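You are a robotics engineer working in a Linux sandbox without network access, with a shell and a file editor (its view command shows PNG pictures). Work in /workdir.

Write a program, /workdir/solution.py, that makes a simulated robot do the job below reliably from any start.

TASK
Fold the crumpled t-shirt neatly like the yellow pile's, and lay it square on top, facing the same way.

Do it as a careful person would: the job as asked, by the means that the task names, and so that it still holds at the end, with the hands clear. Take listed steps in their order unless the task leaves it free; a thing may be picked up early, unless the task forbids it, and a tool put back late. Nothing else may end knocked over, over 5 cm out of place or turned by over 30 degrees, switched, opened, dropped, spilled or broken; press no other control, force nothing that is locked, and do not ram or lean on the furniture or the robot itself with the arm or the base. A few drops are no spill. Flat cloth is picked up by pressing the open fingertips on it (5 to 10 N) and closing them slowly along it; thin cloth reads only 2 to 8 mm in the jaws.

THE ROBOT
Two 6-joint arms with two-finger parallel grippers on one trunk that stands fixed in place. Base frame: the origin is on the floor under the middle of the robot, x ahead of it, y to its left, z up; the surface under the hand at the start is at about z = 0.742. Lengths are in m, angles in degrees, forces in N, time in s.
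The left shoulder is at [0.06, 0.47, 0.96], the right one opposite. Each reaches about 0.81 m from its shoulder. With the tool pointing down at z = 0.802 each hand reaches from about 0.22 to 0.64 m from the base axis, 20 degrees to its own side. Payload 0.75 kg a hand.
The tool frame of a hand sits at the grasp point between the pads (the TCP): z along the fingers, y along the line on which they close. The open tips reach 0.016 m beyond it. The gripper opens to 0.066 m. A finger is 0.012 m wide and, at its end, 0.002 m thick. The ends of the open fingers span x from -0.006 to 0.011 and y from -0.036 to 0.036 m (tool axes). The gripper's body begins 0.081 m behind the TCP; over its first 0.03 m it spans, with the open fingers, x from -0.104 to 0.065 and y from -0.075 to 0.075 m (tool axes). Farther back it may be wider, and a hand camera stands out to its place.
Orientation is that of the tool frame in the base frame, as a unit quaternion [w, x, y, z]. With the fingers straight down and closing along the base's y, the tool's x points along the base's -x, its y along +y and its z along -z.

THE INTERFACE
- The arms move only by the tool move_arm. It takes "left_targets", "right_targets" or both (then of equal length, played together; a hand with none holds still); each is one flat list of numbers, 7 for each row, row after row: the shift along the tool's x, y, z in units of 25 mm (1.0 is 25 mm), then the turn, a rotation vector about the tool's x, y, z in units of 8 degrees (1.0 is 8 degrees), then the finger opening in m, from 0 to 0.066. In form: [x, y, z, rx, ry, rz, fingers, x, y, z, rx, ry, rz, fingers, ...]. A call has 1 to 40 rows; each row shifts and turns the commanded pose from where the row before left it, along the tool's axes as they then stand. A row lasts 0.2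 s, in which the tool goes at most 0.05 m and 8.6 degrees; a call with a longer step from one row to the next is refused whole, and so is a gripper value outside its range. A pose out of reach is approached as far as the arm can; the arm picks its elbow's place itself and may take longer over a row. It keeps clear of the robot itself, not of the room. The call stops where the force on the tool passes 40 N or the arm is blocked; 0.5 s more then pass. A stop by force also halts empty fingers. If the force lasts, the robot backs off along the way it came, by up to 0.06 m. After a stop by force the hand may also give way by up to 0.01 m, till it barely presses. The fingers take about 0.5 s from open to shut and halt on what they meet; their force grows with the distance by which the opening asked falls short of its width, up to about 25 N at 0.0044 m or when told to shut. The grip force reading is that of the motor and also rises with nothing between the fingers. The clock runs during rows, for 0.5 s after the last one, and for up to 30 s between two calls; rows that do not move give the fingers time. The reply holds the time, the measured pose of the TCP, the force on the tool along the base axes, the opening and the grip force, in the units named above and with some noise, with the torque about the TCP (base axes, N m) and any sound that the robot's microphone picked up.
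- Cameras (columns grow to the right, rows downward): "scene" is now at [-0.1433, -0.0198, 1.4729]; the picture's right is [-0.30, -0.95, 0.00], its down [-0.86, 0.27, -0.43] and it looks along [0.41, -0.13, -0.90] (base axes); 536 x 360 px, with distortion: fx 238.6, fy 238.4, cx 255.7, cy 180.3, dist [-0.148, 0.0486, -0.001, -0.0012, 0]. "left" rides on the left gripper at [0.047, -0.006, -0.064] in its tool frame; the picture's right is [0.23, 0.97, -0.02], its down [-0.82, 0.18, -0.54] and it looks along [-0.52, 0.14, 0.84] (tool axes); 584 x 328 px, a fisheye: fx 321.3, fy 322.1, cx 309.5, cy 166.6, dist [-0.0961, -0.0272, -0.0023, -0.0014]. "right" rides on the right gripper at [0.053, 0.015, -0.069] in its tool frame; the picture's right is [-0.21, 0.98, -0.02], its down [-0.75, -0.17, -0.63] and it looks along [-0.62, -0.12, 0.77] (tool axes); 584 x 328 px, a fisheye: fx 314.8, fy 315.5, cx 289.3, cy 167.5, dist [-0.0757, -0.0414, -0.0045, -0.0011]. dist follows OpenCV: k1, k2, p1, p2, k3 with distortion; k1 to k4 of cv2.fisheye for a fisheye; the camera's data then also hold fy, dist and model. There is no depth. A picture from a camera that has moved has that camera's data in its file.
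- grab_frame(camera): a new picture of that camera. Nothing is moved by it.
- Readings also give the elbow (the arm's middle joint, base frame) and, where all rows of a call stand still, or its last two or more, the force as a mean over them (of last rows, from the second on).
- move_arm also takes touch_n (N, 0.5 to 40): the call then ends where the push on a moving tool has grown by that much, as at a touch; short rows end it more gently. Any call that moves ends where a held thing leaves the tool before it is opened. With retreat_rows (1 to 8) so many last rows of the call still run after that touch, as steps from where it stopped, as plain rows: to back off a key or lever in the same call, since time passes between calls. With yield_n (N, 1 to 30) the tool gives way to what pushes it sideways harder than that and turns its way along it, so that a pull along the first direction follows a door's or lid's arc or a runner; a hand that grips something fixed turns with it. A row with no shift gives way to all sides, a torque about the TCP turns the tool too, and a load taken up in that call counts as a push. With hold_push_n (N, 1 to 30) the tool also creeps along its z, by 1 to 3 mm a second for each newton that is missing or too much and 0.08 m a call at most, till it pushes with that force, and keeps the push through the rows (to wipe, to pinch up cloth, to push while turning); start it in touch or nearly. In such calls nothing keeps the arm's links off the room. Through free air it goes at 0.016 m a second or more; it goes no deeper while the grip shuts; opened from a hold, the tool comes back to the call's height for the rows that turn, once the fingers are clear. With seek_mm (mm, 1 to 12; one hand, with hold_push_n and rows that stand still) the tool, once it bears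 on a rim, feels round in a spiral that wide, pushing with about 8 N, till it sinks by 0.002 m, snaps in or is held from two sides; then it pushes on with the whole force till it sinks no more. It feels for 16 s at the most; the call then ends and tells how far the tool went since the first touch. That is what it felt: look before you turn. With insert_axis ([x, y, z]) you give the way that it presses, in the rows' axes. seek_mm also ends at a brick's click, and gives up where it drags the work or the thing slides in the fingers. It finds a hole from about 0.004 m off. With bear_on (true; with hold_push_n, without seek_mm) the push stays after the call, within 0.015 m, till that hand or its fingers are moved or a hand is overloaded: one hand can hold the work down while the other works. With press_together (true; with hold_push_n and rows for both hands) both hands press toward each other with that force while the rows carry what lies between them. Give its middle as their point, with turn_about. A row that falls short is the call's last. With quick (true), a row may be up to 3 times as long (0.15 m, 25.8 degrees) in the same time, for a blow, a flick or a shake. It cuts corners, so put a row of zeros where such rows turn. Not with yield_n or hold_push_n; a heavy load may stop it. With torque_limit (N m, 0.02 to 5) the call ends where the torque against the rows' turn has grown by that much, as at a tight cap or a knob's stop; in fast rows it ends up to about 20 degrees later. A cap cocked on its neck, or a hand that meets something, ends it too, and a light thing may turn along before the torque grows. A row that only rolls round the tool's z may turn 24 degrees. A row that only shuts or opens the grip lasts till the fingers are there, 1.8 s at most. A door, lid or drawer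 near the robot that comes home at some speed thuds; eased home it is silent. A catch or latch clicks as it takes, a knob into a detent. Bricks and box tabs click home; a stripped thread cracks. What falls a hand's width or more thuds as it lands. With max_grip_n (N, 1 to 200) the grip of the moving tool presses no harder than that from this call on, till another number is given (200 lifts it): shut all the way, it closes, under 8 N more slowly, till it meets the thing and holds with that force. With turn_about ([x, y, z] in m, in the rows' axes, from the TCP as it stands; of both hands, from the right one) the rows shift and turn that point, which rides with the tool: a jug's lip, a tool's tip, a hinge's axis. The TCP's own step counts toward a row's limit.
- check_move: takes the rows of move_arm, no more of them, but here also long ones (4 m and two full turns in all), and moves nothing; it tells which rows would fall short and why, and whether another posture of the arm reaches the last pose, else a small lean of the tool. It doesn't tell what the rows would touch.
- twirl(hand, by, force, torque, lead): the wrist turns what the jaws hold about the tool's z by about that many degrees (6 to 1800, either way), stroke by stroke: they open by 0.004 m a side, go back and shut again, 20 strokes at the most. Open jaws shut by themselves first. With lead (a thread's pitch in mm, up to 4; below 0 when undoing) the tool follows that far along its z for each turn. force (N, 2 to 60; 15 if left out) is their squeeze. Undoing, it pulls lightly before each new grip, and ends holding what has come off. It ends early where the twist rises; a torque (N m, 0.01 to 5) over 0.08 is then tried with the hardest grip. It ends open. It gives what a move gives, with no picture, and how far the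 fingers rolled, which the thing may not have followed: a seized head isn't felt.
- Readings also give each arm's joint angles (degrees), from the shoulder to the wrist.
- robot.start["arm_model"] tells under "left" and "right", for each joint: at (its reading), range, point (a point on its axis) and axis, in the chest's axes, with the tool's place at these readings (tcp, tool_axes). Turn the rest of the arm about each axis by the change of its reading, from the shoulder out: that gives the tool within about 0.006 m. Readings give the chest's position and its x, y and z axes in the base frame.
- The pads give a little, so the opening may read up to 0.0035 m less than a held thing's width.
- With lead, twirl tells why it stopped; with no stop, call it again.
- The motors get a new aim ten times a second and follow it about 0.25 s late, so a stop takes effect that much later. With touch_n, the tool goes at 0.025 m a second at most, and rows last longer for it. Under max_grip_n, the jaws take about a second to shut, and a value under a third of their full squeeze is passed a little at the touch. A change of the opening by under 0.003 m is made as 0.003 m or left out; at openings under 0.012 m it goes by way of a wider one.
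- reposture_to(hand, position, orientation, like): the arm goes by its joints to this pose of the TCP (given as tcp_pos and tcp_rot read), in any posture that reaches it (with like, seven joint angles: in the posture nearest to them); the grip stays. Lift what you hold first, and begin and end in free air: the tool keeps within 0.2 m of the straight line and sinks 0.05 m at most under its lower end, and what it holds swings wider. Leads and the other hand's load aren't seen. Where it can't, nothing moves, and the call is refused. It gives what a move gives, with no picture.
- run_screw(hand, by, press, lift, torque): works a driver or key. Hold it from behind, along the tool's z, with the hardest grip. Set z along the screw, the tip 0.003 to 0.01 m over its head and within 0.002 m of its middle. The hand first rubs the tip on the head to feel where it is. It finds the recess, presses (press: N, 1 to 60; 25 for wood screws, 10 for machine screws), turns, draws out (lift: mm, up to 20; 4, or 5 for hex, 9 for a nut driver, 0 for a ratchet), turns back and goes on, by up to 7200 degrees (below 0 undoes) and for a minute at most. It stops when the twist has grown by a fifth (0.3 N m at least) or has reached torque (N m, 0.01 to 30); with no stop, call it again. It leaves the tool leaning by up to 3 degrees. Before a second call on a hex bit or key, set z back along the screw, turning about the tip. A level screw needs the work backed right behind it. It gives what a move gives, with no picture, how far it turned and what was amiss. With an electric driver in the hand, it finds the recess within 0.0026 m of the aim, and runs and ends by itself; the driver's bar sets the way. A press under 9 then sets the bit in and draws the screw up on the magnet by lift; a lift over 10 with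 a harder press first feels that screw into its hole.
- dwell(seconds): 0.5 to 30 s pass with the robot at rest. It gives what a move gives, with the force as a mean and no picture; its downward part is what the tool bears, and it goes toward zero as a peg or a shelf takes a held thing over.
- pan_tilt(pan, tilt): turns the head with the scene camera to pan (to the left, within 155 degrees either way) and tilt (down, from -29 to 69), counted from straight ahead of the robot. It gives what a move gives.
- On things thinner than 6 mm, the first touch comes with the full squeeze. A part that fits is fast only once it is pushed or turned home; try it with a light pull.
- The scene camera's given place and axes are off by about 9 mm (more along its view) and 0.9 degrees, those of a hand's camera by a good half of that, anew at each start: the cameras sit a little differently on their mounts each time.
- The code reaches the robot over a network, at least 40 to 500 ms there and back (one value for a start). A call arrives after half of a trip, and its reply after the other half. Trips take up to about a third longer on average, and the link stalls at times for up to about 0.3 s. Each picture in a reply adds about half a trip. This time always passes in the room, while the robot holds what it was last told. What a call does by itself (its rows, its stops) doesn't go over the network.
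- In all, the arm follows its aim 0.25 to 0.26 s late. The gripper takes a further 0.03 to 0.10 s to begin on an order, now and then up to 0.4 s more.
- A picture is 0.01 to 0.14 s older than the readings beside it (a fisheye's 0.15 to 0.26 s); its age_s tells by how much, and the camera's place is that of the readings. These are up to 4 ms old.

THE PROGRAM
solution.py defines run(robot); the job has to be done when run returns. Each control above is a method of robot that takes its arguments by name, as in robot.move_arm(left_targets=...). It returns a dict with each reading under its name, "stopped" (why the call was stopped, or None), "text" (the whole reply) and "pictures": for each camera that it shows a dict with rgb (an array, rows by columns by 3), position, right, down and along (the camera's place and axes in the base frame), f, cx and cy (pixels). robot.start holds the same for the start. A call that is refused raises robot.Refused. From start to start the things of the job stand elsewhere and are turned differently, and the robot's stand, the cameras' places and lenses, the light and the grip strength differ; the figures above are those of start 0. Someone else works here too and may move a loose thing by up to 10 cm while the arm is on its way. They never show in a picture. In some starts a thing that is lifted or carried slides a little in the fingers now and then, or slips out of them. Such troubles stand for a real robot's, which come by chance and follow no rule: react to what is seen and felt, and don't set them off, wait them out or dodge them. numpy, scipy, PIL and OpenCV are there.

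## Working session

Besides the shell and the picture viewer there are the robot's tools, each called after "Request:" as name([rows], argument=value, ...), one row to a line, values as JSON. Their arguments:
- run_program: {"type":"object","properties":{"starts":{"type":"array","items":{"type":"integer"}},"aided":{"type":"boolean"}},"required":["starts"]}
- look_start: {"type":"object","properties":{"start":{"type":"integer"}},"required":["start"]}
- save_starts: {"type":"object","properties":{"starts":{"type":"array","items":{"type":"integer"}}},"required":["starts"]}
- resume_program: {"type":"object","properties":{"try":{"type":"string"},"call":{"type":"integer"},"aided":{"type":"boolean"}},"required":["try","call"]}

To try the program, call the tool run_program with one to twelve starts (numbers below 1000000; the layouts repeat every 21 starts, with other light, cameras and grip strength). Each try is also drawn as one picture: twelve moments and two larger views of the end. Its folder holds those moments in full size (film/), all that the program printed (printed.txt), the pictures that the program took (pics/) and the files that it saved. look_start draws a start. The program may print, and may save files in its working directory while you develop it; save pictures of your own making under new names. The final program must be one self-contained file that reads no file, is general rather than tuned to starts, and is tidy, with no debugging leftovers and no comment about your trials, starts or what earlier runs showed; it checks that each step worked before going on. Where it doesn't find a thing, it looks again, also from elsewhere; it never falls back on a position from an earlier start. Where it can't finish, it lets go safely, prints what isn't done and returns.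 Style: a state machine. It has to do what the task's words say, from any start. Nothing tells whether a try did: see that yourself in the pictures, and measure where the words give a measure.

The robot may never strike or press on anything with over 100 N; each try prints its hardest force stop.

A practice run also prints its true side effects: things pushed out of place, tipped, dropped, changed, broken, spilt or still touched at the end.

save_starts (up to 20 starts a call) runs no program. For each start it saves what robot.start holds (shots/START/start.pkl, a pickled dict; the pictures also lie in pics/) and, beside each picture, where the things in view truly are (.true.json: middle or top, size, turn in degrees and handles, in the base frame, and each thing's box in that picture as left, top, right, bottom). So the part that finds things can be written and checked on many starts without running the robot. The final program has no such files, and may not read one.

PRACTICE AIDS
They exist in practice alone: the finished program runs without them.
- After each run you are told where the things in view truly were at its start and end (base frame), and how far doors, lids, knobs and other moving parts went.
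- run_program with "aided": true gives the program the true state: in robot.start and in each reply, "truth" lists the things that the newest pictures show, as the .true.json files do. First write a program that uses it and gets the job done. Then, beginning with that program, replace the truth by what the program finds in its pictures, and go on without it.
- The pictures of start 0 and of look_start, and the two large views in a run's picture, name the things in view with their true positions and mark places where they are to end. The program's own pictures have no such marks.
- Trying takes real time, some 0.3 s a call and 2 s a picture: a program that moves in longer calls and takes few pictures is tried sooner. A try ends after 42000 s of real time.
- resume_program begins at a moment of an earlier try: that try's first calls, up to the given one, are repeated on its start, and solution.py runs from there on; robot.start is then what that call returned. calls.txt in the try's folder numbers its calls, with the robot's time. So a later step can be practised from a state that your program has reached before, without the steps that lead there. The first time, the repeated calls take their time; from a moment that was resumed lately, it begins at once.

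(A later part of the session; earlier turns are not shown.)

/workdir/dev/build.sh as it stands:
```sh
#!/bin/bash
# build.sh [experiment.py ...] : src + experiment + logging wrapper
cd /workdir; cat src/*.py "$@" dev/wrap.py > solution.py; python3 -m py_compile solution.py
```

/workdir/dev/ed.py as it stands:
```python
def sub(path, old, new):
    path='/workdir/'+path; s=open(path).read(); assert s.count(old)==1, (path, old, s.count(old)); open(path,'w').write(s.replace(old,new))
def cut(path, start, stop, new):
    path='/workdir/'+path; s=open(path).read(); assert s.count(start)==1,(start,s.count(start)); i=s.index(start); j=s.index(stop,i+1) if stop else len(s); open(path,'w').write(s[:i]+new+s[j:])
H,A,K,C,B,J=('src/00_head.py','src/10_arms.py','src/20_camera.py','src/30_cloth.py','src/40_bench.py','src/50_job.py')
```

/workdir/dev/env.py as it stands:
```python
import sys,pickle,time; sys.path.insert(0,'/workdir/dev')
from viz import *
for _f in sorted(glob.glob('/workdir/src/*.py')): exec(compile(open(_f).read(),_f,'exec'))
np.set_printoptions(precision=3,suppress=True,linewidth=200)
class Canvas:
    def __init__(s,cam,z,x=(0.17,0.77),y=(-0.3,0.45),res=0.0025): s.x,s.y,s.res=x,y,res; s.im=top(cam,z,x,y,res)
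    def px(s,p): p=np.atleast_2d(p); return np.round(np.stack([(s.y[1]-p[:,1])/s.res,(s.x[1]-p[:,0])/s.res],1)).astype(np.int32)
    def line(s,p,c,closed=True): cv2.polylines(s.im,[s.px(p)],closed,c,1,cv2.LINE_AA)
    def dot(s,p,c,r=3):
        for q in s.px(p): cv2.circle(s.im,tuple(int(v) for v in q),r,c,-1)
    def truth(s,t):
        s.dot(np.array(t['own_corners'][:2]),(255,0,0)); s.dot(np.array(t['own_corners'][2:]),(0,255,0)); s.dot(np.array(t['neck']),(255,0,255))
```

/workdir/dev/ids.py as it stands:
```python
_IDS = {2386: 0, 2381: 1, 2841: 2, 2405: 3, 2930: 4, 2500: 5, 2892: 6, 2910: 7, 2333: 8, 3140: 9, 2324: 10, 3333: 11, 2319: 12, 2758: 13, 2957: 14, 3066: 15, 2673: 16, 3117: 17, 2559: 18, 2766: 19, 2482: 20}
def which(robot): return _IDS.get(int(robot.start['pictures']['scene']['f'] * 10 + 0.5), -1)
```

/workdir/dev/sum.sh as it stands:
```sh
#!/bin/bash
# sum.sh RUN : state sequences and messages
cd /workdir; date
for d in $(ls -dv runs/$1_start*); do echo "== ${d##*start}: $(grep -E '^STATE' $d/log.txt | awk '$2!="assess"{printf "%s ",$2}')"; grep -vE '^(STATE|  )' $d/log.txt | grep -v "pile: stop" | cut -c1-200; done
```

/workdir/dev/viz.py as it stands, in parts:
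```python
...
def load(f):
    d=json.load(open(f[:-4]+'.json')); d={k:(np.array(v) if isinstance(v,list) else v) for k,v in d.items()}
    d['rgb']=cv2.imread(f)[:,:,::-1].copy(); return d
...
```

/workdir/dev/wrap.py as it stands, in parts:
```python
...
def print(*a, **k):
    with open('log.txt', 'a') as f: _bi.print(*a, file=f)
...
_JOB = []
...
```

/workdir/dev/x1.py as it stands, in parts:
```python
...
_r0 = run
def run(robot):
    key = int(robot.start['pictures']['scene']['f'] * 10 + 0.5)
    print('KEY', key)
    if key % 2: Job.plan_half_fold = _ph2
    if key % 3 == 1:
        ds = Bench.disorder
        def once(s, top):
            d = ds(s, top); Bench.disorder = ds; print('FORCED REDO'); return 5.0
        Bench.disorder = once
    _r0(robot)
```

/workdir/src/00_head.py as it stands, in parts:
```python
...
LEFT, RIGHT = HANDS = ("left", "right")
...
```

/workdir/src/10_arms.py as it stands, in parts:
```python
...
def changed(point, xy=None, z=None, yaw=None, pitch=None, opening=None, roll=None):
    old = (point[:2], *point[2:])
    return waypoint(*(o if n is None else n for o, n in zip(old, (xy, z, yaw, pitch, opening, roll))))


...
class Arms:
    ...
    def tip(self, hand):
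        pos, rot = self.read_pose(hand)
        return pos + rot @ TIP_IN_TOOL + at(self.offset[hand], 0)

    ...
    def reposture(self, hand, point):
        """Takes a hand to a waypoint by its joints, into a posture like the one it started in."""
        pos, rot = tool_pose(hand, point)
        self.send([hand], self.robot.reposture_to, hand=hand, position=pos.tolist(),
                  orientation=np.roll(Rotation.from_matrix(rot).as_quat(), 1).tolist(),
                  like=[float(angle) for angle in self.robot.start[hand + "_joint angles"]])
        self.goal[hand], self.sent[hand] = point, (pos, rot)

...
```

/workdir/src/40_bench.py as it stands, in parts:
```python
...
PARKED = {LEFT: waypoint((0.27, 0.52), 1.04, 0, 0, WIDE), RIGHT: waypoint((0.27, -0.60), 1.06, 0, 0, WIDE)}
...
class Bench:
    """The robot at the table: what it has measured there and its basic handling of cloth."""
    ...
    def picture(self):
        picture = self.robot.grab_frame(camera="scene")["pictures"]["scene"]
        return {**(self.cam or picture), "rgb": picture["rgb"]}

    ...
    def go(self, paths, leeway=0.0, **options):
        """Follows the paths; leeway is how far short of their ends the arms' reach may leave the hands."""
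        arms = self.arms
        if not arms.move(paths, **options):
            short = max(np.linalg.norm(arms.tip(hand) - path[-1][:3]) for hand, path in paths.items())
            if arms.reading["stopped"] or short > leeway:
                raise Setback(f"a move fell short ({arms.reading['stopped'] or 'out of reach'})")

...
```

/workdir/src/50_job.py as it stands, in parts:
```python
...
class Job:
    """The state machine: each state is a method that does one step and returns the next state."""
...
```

```bash
cd /workdir && dev/build.sh && r=036_1; python3 dev/mock.py $r:0 $r:1 $r:3 $r:5 $r:7 $r:8 $r:9 $r:10 $r:12 $r:12 $r:13 $r:14 $r:14 | grep -vE '^ +([lr] goal|#)' | cut -c1-200 | tail -n 40
```

```text
  picture 3 call #17 assess/look
STATE spread_by_hem call 17 wall 1
  pinch {'left': array([  0.643,   0.228,   0.742, -43.136,  16.   ,   0.035,   0.   ]), 'right': array([ 0.56 , -0.028,  0.742, 31.864, 26.   ,  0.035,  0.   ])} () {}
STATE assess call 24 wall 1
  picture 5 call #26 assess/look
STATE fold_in_half call 26 wall 1
  pinch {'left': array([   0.481,    0.235,    0.742, -106.569,    0.   ,    0.035,    0.   ]), 'right': array([ 0.4  , -0.037,  0.742, 73.431,  0.   ,  0.035,  0.   ])} () {}
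STATE assess call 33 wall 1
  picture 7 call #35 assess/look
HALVED 0.59 (array([0.42 , 0.176]), -58.2, array([0.213, 0.185]), array([-0.01,  0.  ]))
STATE bring_pile call 35 wall 2
  picture 8 call #41 push_pile/look
PUSH 180 0.33 len 0.11 aim [ 0.387 -0.298] 13 miss [-0.01  -0.004] 4.0 skew 2.8 []
STATE bring_pile call 41 wall 2
  picture 9 call #47 push_pile/look
PUSH 90 0.6 len 0.18 aim [ 0.378 -0.127] -11 miss [-0.004 -0.002] -1.8 skew 1.5 []
STATE assess call 47 wall 2
  picture 10 call #48 assess/look
HALVED 0.59 (array([0.42 , 0.177]), -58.0, array([0.213, 0.186]), array([-0.01,  0.  ]))
STATE fold_onto_pile call 48 wall 2
  pinch {'left': array([  0.292,   0.2  ,   0.742, -58.046,   0.   ,   0.052,   0.   ]), 'right': array([  0.375,   0.08 ,   0.742, -68.046, -32.   ,   0.052,   0.   ])} () {}
STATE inspect call 57 wall 3
  picture 12 call #59 inspect/look
DISORDER 0.38 (array([-0.009,  0.002]), 0) []
STATE smooth call 59 wall 3
STATE inspect call 61 wall 3
  picture 13 call #63 inspect/look
DISORDER 0.38 (array([-0.009,  0.002]), 0) []
STATE return_pile call 63 wall 3
  picture 14 call #69 push_pile/look
PUSH -90 0.99 len 0.2 aim [ 0.419 -0.319] 19 miss [-0.011  0.008] 0.3 skew 1.8 []
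STATE return_pile call 69 wall 3
  picture 15 call #75 push_pile/look
PUSH 0 0.5 len 0.1 aim [ 0.5   -0.291] -2 miss [ 0.004 -0.005] -0.5 skew 1.4 []
STATE return_pile call 75 wall 3
STATE inspect call 75 wall 3
  picture 16 call #76 inspect/look
DISORDER 0.38 (array([-0.009,  0.002]), 0) []
The shirt lies folded on the pile.
```

Request:
save_starts(starts=[21,32,33,36,42,53,54,57,22,24,25])

```text
shots/21: start.pkl, pics/000_scene.true.json, pics/000_right.true.json, pics/000_left.true.json
shots/32: start.pkl, pics/000_scene.true.json, pics/000_right.true.json, pics/000_left.true.json
shots/33: start.pkl, pics/000_scene.true.json, pics/000_right.true.json, pics/000_left.true.json
shots/36: start.pkl, pics/000_scene.true.json, pics/000_right.true.json, pics/000_left.true.json
shots/42: start.pkl, pics/000_scene.true.json, pics/000_right.true.json, pics/000_left.true.json
shots/53: start.pkl, pics/000_scene.true.json, pics/000_right.true.json, pics/000_left.true.json
shots/54: start.pkl, pics/000_scene.true.json, pics/000_right.true.json, pics/000_left.true.json
shots/57: start.pkl, pics/000_scene.true.json, pics/000_right.true.json, pics/000_left.true.json
shots/22: start.pkl, pics/000_scene.true.json, pics/000_right.true.json, pics/000_left.true.json
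shots/24: start.pkl, pics/000_scene.true.json, pics/000_right.true.json, pics/000_left.true.json
shots/25: start.pkl, pics/000_scene.true.json, pics/000_right.true.json, pics/000_left.true.json
```

```bash
cd /workdir && cat > dev/mkids.py <<'E'
import glob,pickle
ids={}
for d in glob.glob('/workdir/shots/*'):
    p=pickle.load(open(d+'/start.pkl','rb'))['pictures']['scene']; ids[(round(float(p['f']),1),round(float(p['cx']),1))]=int(d.split('/')[-1])
open('/workdir/dev/ids.py','w').write(f"_IDS = {ids}\ndef which(robot):\n    p = robot.start['pictures']['scene']; return _IDS.get((round(float(p['f']), 1), round(float(p['cx']), 1)), -1)\n")
print(len(ids))
E
python3 dev/mkids.py; python3 - <<'E'
import sys; sys.path.insert(0,'dev')
from ed import *
sub('dev/x1.py',"key = int(robot.start['pictures']['scene']['f'] * 10 + 0.5)","key = which(robot)")
sub('dev/x1.py',"if key % 2:","if key in (42, 53, 54, 57):")
sub('dev/x1.py',"if key % 3 == 1:","if key in (22, 24, 25):")
sub('dev/x1.py',"    _r0(robot)",'''    if key == 21:
        ft = Job.feel_table
        def feel_table(s):
            r = ft(s); a = s.bench.arms
            s.bench.go({LEFT: [changed(a.goal[LEFT], z=0.9)]})
            try: a.reposture(LEFT, PARKED[LEFT]); print('REPOSTURE', a.tip(LEFT), a.reading['text'][:600])
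            except Setback as e: print('REPOSTURE', e)
            return r
        Job.feel_table = feel_table
    if key == 2:
        c = Bench.carry
        def carry(s, *a, **k):
            c(s, *a, **k)
            if _JOB[0].ridged: s.picture()
        Bench.carry = carry
    _r0(robot)''')
E
dev/build.sh dev/ids.py dev/x1.py; python3 - <<'E'
import json
for s in (0,21,42,15,36,57):
    t=json.load(open(f'/workdir/shots/{s}/pics/000_scene.true.json'))
    t=t if isinstance(t,list) else t.get('things',t)
    print(s,[(x['name'][:14],x.get('centre'),x.get('size')) for x in t if 'yellow' in x['name']])
E
```

```text
31
0 [('yellow souveni', [0.412, 0.068, 0.77], None), ('folded yellow ', [0.323, -0.268, 0.773], [0.189, 0.229, 0.021]), ('folded yellow ', [0.335, -0.26, 0.752], [0.189, 0.229, 0.021])]
21 [('yellow souveni', [0.412, 0.068, 0.77], None), ('folded yellow ', [0.323, -0.268, 0.773], [0.189, 0.229, 0.021]), ('folded yellow ', [0.335, -0.26, 0.752], [0.189, 0.229, 0.021])]
42 [('yellow souveni', [0.412, 0.068, 0.77], None), ('folded yellow ', [0.323, -0.268, 0.773], [0.189, 0.229, 0.021]), ('folded yellow ', [0.335, -0.26, 0.752], [0.189, 0.229, 0.021])]
15 [('yellow souveni', [0.442, 0.008, 0.761], None), ('folded yellow ', [0.329, -0.289, 0.764], [0.189, 0.229, 0.021]), ('folded yellow ', [0.338, -0.28, 0.743], [0.189, 0.229, 0.021])]
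36 [('yellow souveni', [0.442, 0.008, 0.761], None), ('folded yellow ', [0.329, -0.289, 0.764], [0.189, 0.229, 0.021]), ('folded yellow ', [0.338, -0.28, 0.743], [0.189, 0.229, 0.021])]
57 [('yellow souveni', [0.442, 0.008, 0.761], None), ('folded yellow ', [0.329, -0.288, 0.764], [0.189, 0.229, 0.021]), ('folded yellow ', [0.338, -0.28, 0.743], [0.189, 0.229, 0.021])]
```

Request:
run_program(starts=[2,21,32,33,36,42,53,54,57,22,24,25], aided=true)

```text
start 2: the program ran to its end; ended at 221 s after 123 calls; force stops 0; side effects: none; picture: runs/039_start2/film.png
truly, at the start (base frame, m): yellow souvenir t-shirt middle [0.459, -0.115, 0.768], its own corners (two of the hem, then the upper outer ends) [[0.394, -0.113, 0.741], [0.443, -0.19, 0.741], [0.479, -0.209, 0.741], [0.396, -0.045, 0.741]], the middle of its top edge [0.561, -0.11, 0.741], 20% lying open; folded yellow t-shirt middle [0.445, -0.505, 0.771], turned -88.0 degrees; folded yellow t-shirt middle [0.458, -0.496, 0.75], turned -90.0 degrees
truly, at the end (base frame, m): yellow souvenir t-shirt middle [0.421, -0.519, 0.792], its own corners (two of the hem, then the upper outer ends) [[0.494, -0.474, 0.786], [0.496, -0.532, 0.785], [0.448, -0.494, 0.794], [0.453, -0.548, 0.782]], the middle of its top edge [0.541, -0.5, 0.783], 31% lying open; folded yellow t-shirt middle [0.441, -0.505, 0.771], turned -85.0 degrees; folded yellow t-shirt middle [0.435, -0.502, 0.75], turned -85.0 degrees

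start 21: the program ran to its end; ended at 193 s after 97 calls; force stops 0; side effects: none; picture: runs/039_start21/film.png
truly, at the start (base frame, m): yellow souvenir t-shirt middle [0.412, 0.068, 0.77], its own corners (two of the hem, then the upper outer ends) [[0.347, 0.073, 0.744], [0.392, -0.007, 0.744], [0.427, -0.027, 0.743], [0.352, 0.14, 0.743]], the middle of its top edge [0.514, 0.068, 0.744], 20% lying open; folded yellow t-shirt middle [0.323, -0.268, 0.773], turned -83.0 degrees; folded yellow t-shirt middle [0.335, -0.26, 0.752], turned -86.0 degrees
truly, at the end (base frame, m): yellow souvenir t-shirt middle [0.327, -0.268, 0.795], its own corners (two of the hem, then the upper outer ends) [[0.429, -0.257, 0.785], [0.382, -0.327, 0.8], [0.348, -0.239, 0.794], [0.361, -0.316, 0.785]], the middle of its top edge [0.44, -0.261, 0.786], 27% lying open; folded yellow t-shirt middle [0.333, -0.272, 0.773], turned -90.0 degrees; folded yellow t-shirt middle [0.344, -0.274, 0.752], turned -90.0 degrees

start 32: the program ran to its end; ended at 207 s after 113 calls; force stops 0; side effects: none; picture: runs/039_start32/film.png
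truly, at the start (base frame, m): yellow souvenir t-shirt middle [0.437, -0.104, 0.776], its own corners (two of the hem, then the upper outer ends) [[0.372, -0.097, 0.75], [0.414, -0.178, 0.75], [0.449, -0.2, 0.749], [0.38, -0.03, 0.749]], the middle of its top edge [0.538, -0.108, 0.75], 21% lying open; folded yellow t-shirt middle [0.47, -0.344, 0.779], turned -95.0 degrees; folded yellow t-shirt middle [0.48, -0.346, 0.758], turned -98.0 degrees
truly, at the end (base frame, m): yellow souvenir t-shirt middle [0.467, -0.34, 0.801], its own corners (two of the hem, then the upper outer ends) [[0.545, -0.342, 0.791], [0.534, -0.407, 0.802], [0.488, -0.312, 0.799], [0.495, -0.371, 0.791]], the middle of its top edge [0.578, -0.349, 0.795], 29% lying open; folded yellow t-shirt middle [0.478, -0.346, 0.779], turned -91.0 degrees

start 33: the program ran to its end; ended at 211 s after 99 calls; force stops 0; side effects: none; picture: runs/039_start33/film.png
truly, at the start (base frame, m): yellow souvenir t-shirt middle [0.426, -0.182, 0.767], its own corners (two of the hem, then the upper outer ends) [[0.369, -0.15, 0.741], [0.377, -0.242, 0.741], [0.4, -0.275, 0.74], [0.402, -0.092, 0.74]], the middle of its top edge [0.518, -0.225, 0.741], 20% lying open; folded yellow t-shirt middle [0.4, -0.509, 0.771], turned -92.0 degrees; folded yellow t-shirt middle [0.412, -0.504, 0.749], turned -95.0 degrees
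truly, at the end (base frame, m): yellow souvenir t-shirt middle [0.386, -0.507, 0.793], its own corners (two of the hem, then the upper outer ends) [[0.484, -0.485, 0.782], [0.492, -0.54, 0.786], [0.402, -0.487, 0.79], [0.402, -0.532, 0.782]], the middle of its top edge [0.488, -0.497, 0.791], 30% lying open; folded yellow t-shirt middle [0.394, -0.506, 0.771], turned -90.0 degrees; folded yellow t-shirt middle [0.404, -0.499, 0.749], turned -88.0 degrees

start 36: the program ran to its end; ended at 178 s after 99 calls; force stops 0; side effects: none; picture: runs/039_start36/film.png
truly, at the start (base frame, m): yellow souvenir t-shirt middle [0.442, 0.008, 0.761], its own corners (two of the hem, then the upper outer ends) [[0.378, 0.022, 0.734], [0.412, -0.063, 0.734], [0.444, -0.089, 0.734], [0.393, 0.087, 0.734]], the middle of its top edge [0.543, -0.007, 0.734], 20% lying open; folded yellow t-shirt middle [0.329, -0.289, 0.764], turned -71.0 degrees; folded yellow t-shirt middle [0.338, -0.28, 0.743], turned -74.0 degrees
truly, at the end (base frame, m): yellow souvenir t-shirt middle [0.308, -0.291, 0.785], its own corners (two of the hem, then the upper outer ends) [[0.382, -0.228, 0.776], [0.425, -0.306, 0.784], [0.327, -0.259, 0.782], [0.335, -0.311, 0.775]], the middle of its top edge [0.409, -0.25, 0.779], 29% lying open; folded yellow t-shirt middle [0.315, -0.289, 0.764], turned -71.0 degrees; folded yellow t-shirt middle [0.322, -0.285, 0.743], turned -70.0 degrees

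start 42: the program ran to its end; ended at 187 s after 100 calls; force stops 0; side effects: none; picture: runs/039_start42/film.png
truly, at the start (base frame, m): yellow souvenir t-shirt middle [0.412, 0.068, 0.77], its own corners (two of the hem, then the upper outer ends) [[0.347, 0.073, 0.744], [0.392, -0.007, 0.744], [0.427, -0.027, 0.743], [0.352, 0.14, 0.743]], the middle of its top edge [0.514, 0.068, 0.744], 20% lying open; folded yellow t-shirt middle [0.323, -0.268, 0.773], turned -83.0 degrees; folded yellow t-shirt middle [0.335, -0.26, 0.752], turned -86.0 degrees
truly, at the end (base frame, m): yellow souvenir t-shirt middle [0.293, -0.269, 0.795], its own corners (two of the hem, then the upper outer ends) [[0.351, -0.261, 0.794], [0.355, -0.298, 0.793], [0.326, -0.237, 0.795], [0.313, -0.305, 0.785]], the middle of its top edge [0.413, -0.24, 0.785], 28% lying open; folded yellow t-shirt middle [0.314, -0.272, 0.773], turned -87.0 degrees; folded yellow t-shirt middle [0.326, -0.272, 0.752], turned -87.0 degrees

start 53: the program ran to its end; ended at 176 s after 99 calls; force stops 0; side effects: none; picture: runs/039_start53/film.png
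truly, at the start (base frame, m): yellow souvenir t-shirt middle [0.437, -0.104, 0.776], its own corners (two of the hem, then the upper outer ends) [[0.372, -0.097, 0.75], [0.414, -0.178, 0.75], [0.449, -0.2, 0.749], [0.38, -0.03, 0.749]], the middle of its top edge [0.538, -0.108, 0.75], 21% lying open; folded yellow t-shirt middle [0.47, -0.344, 0.779], turned -95.0 degrees; folded yellow t-shirt middle [0.48, -0.346, 0.758], turned -98.0 degrees
truly, at the end (base frame, m): yellow souvenir t-shirt middle [0.458, -0.327, 0.802], its own corners (two of the hem, then the upper outer ends) [[0.536, -0.343, 0.791], [0.52, -0.398, 0.796], [0.506, -0.312, 0.799], [0.465, -0.35, 0.791]], the middle of its top edge [0.568, -0.322, 0.795], 27% lying open; folded yellow t-shirt middle [0.47, -0.337, 0.779], turned -93.0 degrees

start 54: the program ran to its end; ended at 182 s after 99 calls; force stops 0; side effects: none; picture: runs/039_start54/film.png
truly, at the start (base frame, m): yellow souvenir t-shirt middle [0.426, -0.182, 0.767], its own corners (two of the hem, then the upper outer ends) [[0.369, -0.15, 0.741], [0.377, -0.242, 0.741], [0.4, -0.275, 0.74], [0.402, -0.092, 0.74]], the middle of its top edge [0.518, -0.225, 0.741], 20% lying open; folded yellow t-shirt middle [0.4, -0.508, 0.771], turned -92.0 degrees; folded yellow t-shirt middle [0.412, -0.503, 0.749], turned -94.0 degrees
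truly, at the end (base frame, m): yellow souvenir t-shirt middle [0.388, -0.508, 0.793], its own corners (two of the hem, then the upper outer ends) [[0.476, -0.494, 0.784], [0.488, -0.582, 0.789], [0.401, -0.485, 0.795], [0.421, -0.513, 0.782]], the middle of its top edge [0.492, -0.515, 0.788], 31% lying open; folded yellow t-shirt middle [0.395, -0.508, 0.771], turned -90.0 degrees; folded yellow t-shirt middle [0.408, -0.499, 0.749], turned -89.0 degrees

start 57: the program ran to its end; ended at 204 s after 105 calls; force stops 0; side effects: none; picture: runs/039_start57/film.png
truly, at the start (base frame, m): yellow souvenir t-shirt middle [0.442, 0.008, 0.761], its own corners (two of the hem, then the upper outer ends) [[0.378, 0.022, 0.734], [0.412, -0.063, 0.734], [0.444, -0.089, 0.734], [0.393, 0.087, 0.734]], the middle of its top edge [0.543, -0.006, 0.734], 20% lying open; folded yellow t-shirt middle [0.329, -0.288, 0.764], turned -71.0 degrees; folded yellow t-shirt middle [0.338, -0.28, 0.743], turned -74.0 degrees
truly, at the end (base frame, m): yellow souvenir t-shirt middle [0.312, -0.286, 0.786], its own corners (two of the hem, then the upper outer ends) [[0.395, -0.238, 0.776], [0.416, -0.308, 0.781], [0.331, -0.276, 0.789], [0.342, -0.309, 0.775]], the middle of its top edge [0.416, -0.253, 0.781], 29% lying open; folded yellow t-shirt middle [0.317, -0.284, 0.764], turned -75.0 degrees

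start 22: the program ran to its end; ended at 526 s after 219 calls; force stops 0; side effects: none; picture: runs/039_start22/film.png
truly, at the start (base frame, m): yellow souvenir t-shirt middle [0.494, 0.022, 0.767], its own corners (two of the hem, then the upper outer ends) [[0.432, 0.045, 0.741], [0.454, -0.044, 0.741], [0.482, -0.074, 0.74], [0.456, 0.108, 0.74]], the middle of its top edge [0.592, -0.006, 0.741], 20% lying open; folded yellow t-shirt middle [0.505, -0.301, 0.77], turned -95.0 degrees; folded yellow t-shirt middle [0.515, -0.304, 0.749], turned -98.0 degrees
truly, at the end (base frame, m): yellow souvenir t-shirt middle [0.452, 0.099, 0.75], its own corners (two of the hem, then the upper outer ends) [[0.287, 0.069, 0.746], [0.325, 0.169, 0.748], [0.554, 0.111, 0.74], [0.59, 0.005, 0.762]], the middle of its top edge [0.622, 0.12, 0.751], 55% lying open

start 24: the program ran to its end; ended at 376 s after 199 calls; force stops 1, the hardest at 40 N; side effects: none; picture: runs/039_start24/film.png
truly, at the start (base frame, m): yellow souvenir t-shirt middle [0.492, -0.047, 0.765], its own corners (two of the hem, then the upper outer ends) [[0.428, -0.035, 0.739], [0.464, -0.119, 0.739], [0.496, -0.144, 0.738], [0.441, 0.031, 0.738]], the middle of its top edge [0.593, -0.059, 0.739], 21% lying open; folded yellow t-shirt middle [0.543, -0.426, 0.768], turned -88.0 degrees; folded yellow t-shirt middle [0.555, -0.42, 0.747], turned -90.0 degrees
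truly, at the end (base frame, m): yellow souvenir t-shirt middle [0.534, -0.429, 0.79], its own corners (two of the hem, then the upper outer ends) [[0.616, -0.415, 0.78], [0.637, -0.515, 0.771], [0.56, -0.412, 0.787], [0.569, -0.454, 0.78]], the middle of its top edge [0.641, -0.436, 0.786], 30% lying open; folded yellow t-shirt middle [0.541, -0.429, 0.768], turned -90.0 degrees

start 25: the program ran to its end; ended at 334 s after 160 calls; force stops 0; side effects: none; picture: runs/039_start25/film.png
truly, at the start (base frame, m): yellow souvenir t-shirt middle [0.408, -0.011, 0.765], its own corners (two of the hem, then the upper outer ends) [[0.357, 0.03, 0.739], [0.35, -0.061, 0.739], [0.367, -0.098, 0.738], [0.4, 0.082, 0.738]], the middle of its top edge [0.493, -0.068, 0.739], 20% lying open; folded yellow t-shirt middle [0.351, -0.306, 0.768], turned -118.0 degrees; folded yellow t-shirt middle [0.359, -0.303, 0.747], turned -121.0 degrees
truly, at the end (base frame, m): yellow souvenir t-shirt middle [0.336, -0.305, 0.789], its own corners (two of the hem, then the upper outer ends) [[0.453, -0.307, 0.78], [0.414, -0.375, 0.78], [0.358, -0.283, 0.792], [0.346, -0.335, 0.779]], the middle of its top edge [0.426, -0.351, 0.787], 29% lying open; folded yellow t-shirt middle [0.339, -0.31, 0.768], turned -117.0 degrees; folded yellow t-shirt middle [0.347, -0.307, 0.747], turned -115.0 degrees
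```

```bash
cd /workdir && dev/sum.sh 039 | grep -v "^PUSH\|^HALVED\|^KEY"; COLS=6 RES=0.001 python3 dev/res.py 039 >/dev/null
```

```text
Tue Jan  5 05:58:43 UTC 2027
== 2: survey feel_table open_heap spread_by_hem fold_in_half recover fold_in_half recover fold_in_half bring_pile bring_pile fold_onto_pile inspect smooth inspect return_pile return_pile return_pile return_pile return_pile inspect 
fold_in_half: a pinch came up empty
fold_in_half: a pinch came up empty
DISORDER 0.53 (array([-0.003, -0.   ]), 4) (np.float64(0.042), [[-111, -110], [95, -103], [81, 90], [-130, 72]])
DISORDER 0.93 (array([-0.003, -0.01 ]), 5) (np.float64(0.03), [[-113, -122], [95, -109], [82, 83], [-130, 68]])
DISORDER 1.35 (array([-0.003, -0.011]), 5) (np.float64(0.03), [[-138, 79], [-120, -109], [88, -96], [72, 98]])
The shirt lies folded on the pile.
== 21: survey feel_table open_heap spread_by_hem spread_by_hem fold_in_half bring_pile bring_pile fold_onto_pile inspect smooth inspect return_pile return_pile inspect 
REPOSTURE [0.265 0.521 1.037] t: 25.6
left_tcp_pos: [0.2734, 0.5197, 1.0526]
left_tcp_rot: [-0.004, 0.002, 1.0, -0.002]
left_ft_force: [1.2, 0.4, 0.6]
left_moment: [-0.02, -0.05, 0.03]
left_gripper_width: 0.03
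left_grasp_force: 0.1
left_joint angles: [-13.2, -26.2, 0.0, 116.8, 0.1, 90.0, -13.5]
left_elbow: [-0.017, 0.4521, 1.256]
right_tcp_pos: [0.2709, -0.5929, 1.0711]
right_tcp_rot: [-0.001, 0.0, 1.0, 0.011]
right_ft_force: [0.7, 0.1, -1.1]
right_moment: [-0.02, -0.03, 0.02]
right_gripper_width: 0.066
right_grasp_force: 0.0
right_joint angles: [-31.1, -21.2, 0.0, 109.4, 1.0, 92.6, -31.1]
right_elbow: [0.015, -0.4431, 1.2
DISORDER 0.41 (array([-0.004,  0.01 ]), 0) (np.float64(0.037), [[-103, -89], [87, -99], [92, 100], [-104, 78]])
DISORDER 0.52 (array([-0.002,  0.013]), 1) (np.float64(0.037), [[-98, -94], [80, -99], [98, 95], [-103, 80]])
DISORDER 0.5 (array([-0.003,  0.012]), 1) (np.float64(0.037), [[-104, 83], [-103, -89], [75, -98], [94, 94]])
The shirt lies folded on the pile.
== 22: survey feel_table open_heap spread_by_hem spread_by_hem spread_by_hem fold_in_half bring_pile bring_pile fold_onto_pile inspect clear_pile fetch return_pile return_pile return_pile draw_out stretch draw_out stretch spread spread spread spread spread draw_out stretch spread_by_hem draw_out 
DISORDER 0.32 (array([ 0.008, -0.002]), -1) (np.float64(0.033), [[-96, -76], [93, -86], [108, 102], [-101, 90]])
FORCED REDO
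inspect: the shirt does not lie square on the pile
Not done: the shirt does not lie folded on the pile (dev limit draw_out).
== 24: survey feel_table open_heap spread_by_hem fold_in_half bring_pile bring_pile bring_pile fold_onto_pile inspect clear_pile fetch return_pile return_pile return_pile return_pile open_heap spread_by_hem fold_in_half bring_pile bring_pile bring_pile fold_onto_pile inspect smooth inspect return_pile return_pile return_pile recover return_pile return_pile inspect 
DISORDER 0.25 (array([-0.002, -0.002]), -1) (np.float64(0.041), [[-103, -79], [86, -92], [115, 75], [-97, 86]])
FORCED REDO
inspect: the shirt does not lie square on the pile
DISORDER 0.55 (array([-0.002, -0.005]), 1) (np.float64(0.037), [[-108, -83], [92, -106], [100, 90], [-110, 86]])
DISORDER 0.53 (array([-0.003, -0.   ]), 0) (np.float64(0.037), [[-106, -89], [95, -107], [100, 91], [-110, 87]])
return_pile: a move fell short (stopped in row 6 (right hand): the force on the tool passed its limit at 40 N (the readings are from after the stop); the commanded pose is now the measured one)
DISORDER 0.45 (array([-0.003,  0.001]), 0) (np.float64(0.039), [[-109, 85], [-105, -90], [97, -108], [102, 91]])
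The shirt lies folded on the pile.
== 25: survey feel_table open_heap spread_by_hem fold_in_half bring_pile bring_pile fold_onto_pile inspect clear_pile fetch return_pile return_pile draw_out stretch spread_by_hem fold_in_half bring_pile bring_pile fold_onto_pile inspect smooth inspect return_pile return_pile inspect 
DISORDER 0.35 (array([0.003, 0.001]), 0) (np.float64(0.039), [[-107, -85], [102, -83], [88, 104], [-109, 86]])
FORCED REDO
inspect: the shirt does not lie square on the pile
DISORDER 0.35 (array([-0.006,  0.002]), 0) (np.float64(0.032), [[-102, -86], [99, -92], [110, 88], [-106, 85]])
DISORDER 0.35 (array([-0.005,  0.001]), 0) (np.float64(0.029), [[-102, -93], [100, -91], [110, 88], [-106, 85]])
DISORDER 0.31 (array([-0.005,  0.002]), 0) (np.float64(0.031), [[-106, -90], [97, -94], [112, 84], [-103, 87]])
The shirt lies folded on the pile.
== 32: survey feel_table open_heap spread_by_hem recover spread_by_hem recover spread_by_hem fold_in_half bring_pile bring_pile fold_onto_pile inspect smooth inspect return_pile return_pile return_pile return_pile inspect 
spread_by_hem: a pinch came up empty
spread_by_hem: a pinch came up empty
DISORDER 0.27 (array([-0.005,  0.001]), -1) (np.float64(0.04), [[-103, -79], [103, -80], [85, 103], [-116, 86]])
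DISORDER 0.28 (array([-0.007,  0.005]), -2) (np.float64(0.039), [[-105, -81], [102, -79], [85, 103], [-117, 87]])
DISORDER 0.28 (array([-0.007,  0.006]), -1) (np.float64(0.039), [[-107, -83], [102, -85], [89, 98], [-103, 94]])
The shirt lies folded on the pile.
== 33: survey feel_table open_heap spread_by_hem fold_in_half bring_pile bring_pile bring_pile fold_onto_pile inspect smooth inspect return_pile return_pile return_pile inspect 
DISORDER 0.35 (array([-0.003,  0.   ]), 1) (np.float64(0.04), [[-102, -91], [108, -91], [106, 89], [-113, 79]])
DISORDER 0.45 (array([-0.004,  0.   ]), 2) (np.float64(0.039), [[-103, -103], [108, -90], [105, 90], [-114, 79]])
DISORDER 0.55 (array([-0.004,  0.   ]), 2) (np.float64(0.039), [[-116, 79], [-105, -102], [107, -90], [103, 90]])
The shirt lies folded on the pile.
== 36: survey feel_table open_heap spread_by_hem fold_in_half bring_pile bring_pile bring_pile fold_onto_pile inspect smooth inspect return_pile return_pile return_pile inspect 
DISORDER 0.25 (array([-0.001,  0.004]), 1) (np.float64(0.035), [[-103, -84], [101, -90], [102, 98], [-109, 91]])
DISORDER 0.35 (array([-0.002,  0.002]), 1) (np.float64(0.035), [[-105, -90], [103, -92], [102, 97], [-108, 90]])
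DISORDER 0.31 (array([-0.002,  0.002]), 1) (np.float64(0.035), [[-110, 87], [-101, -91], [106, -86], [100, 102]])
The shirt lies folded on the pile.
== 42: survey feel_table open_heap spread_by_hem tug_sleeves fold_in_half bring_pile bring_pile fold_onto_pile inspect smooth inspect return_pile return_pile return_pile inspect 
DISORDER 0.31 (array([0.008, 0.004]), 1) (np.float64(0.037), [[-106, -88], [91, -88], [85, 96], [-127, 74]])
DISORDER 0.4 (array([0.009, 0.01 ]), 1) (np.float64(0.033), [[-103, -90], [92, -83], [116, 72], [-127, 76]])
DISORDER 0.42 (array([0.01 , 0.011]), 1) (np.float64(0.032), [[-128, 80], [-103, -86], [92, -80], [115, 77]])
The shirt lies folded on the pile.
== 53: survey feel_table open_heap spread_by_hem fold_in_half bring_pile bring_pile fold_onto_pile inspect smooth inspect return_pile return_pile return_pile return_pile inspect 
DISORDER 0.31 (array([0.   , 0.002]), 1) (np.float64(0.035), [[-106, -75], [83, -86], [98, 87], [-105, 86]])
DISORDER 0.35 (array([0.001, 0.005]), 0) (np.float64(0.036), [[-106, -74], [82, -88], [103, 85], [-105, 86]])
DISORDER 0.15 (array([0.001, 0.004]), 0) (np.float64(0.036), [[-105, -76], [84, -87], [102, 87], [-103, 87]])
The shirt lies folded on the pile.
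== 54: survey feel_table open_heap spread_by_hem fold_in_half bring_pile bring_pile bring_pile fold_onto_pile inspect smooth inspect return_pile return_pile return_pile inspect 
DISORDER 0.55 (array([-0.005, -0.004]), 2) (np.float64(0.037), [[-98, -95], [103, -89], [103, 94], [-107, 92]])
DISORDER 0.49 (array([-0.007, -0.006]), 1) (np.float64(0.033), [[-99, -102], [105, -95], [103, 91], [-108, 90]])
DISORDER 0.65 (array([-0.007, -0.007]), 1) (np.float64(0.034), [[-109, 87], [-99, -102], [105, -96], [103, 90]])
The shirt lies folded on the pile.
== 57: survey feel_table open_heap spread_by_hem fold_in_half bring_pile bring_pile fold_onto_pile inspect smooth inspect return_pile return_pile return_pile return_pile return_pile inspect 
DISORDER 0.27 (array([0.003, 0.005]), 0) (np.float64(0.035), [[-97, -87], [107, -92], [107, 89], [-102, 84]])
DISORDER 0.35 (array([0.003, 0.003]), 0) (np.float64(0.035), [[-96, -93], [107, -93], [106, 90], [-102, 85]])
DISORDER 0.25 (array([0.003, 0.003]), 0) (np.float64(0.035), [[-103, 86], [-95, -91], [108, -88], [106, 93]])
The shirt lies folded on the pile.
```

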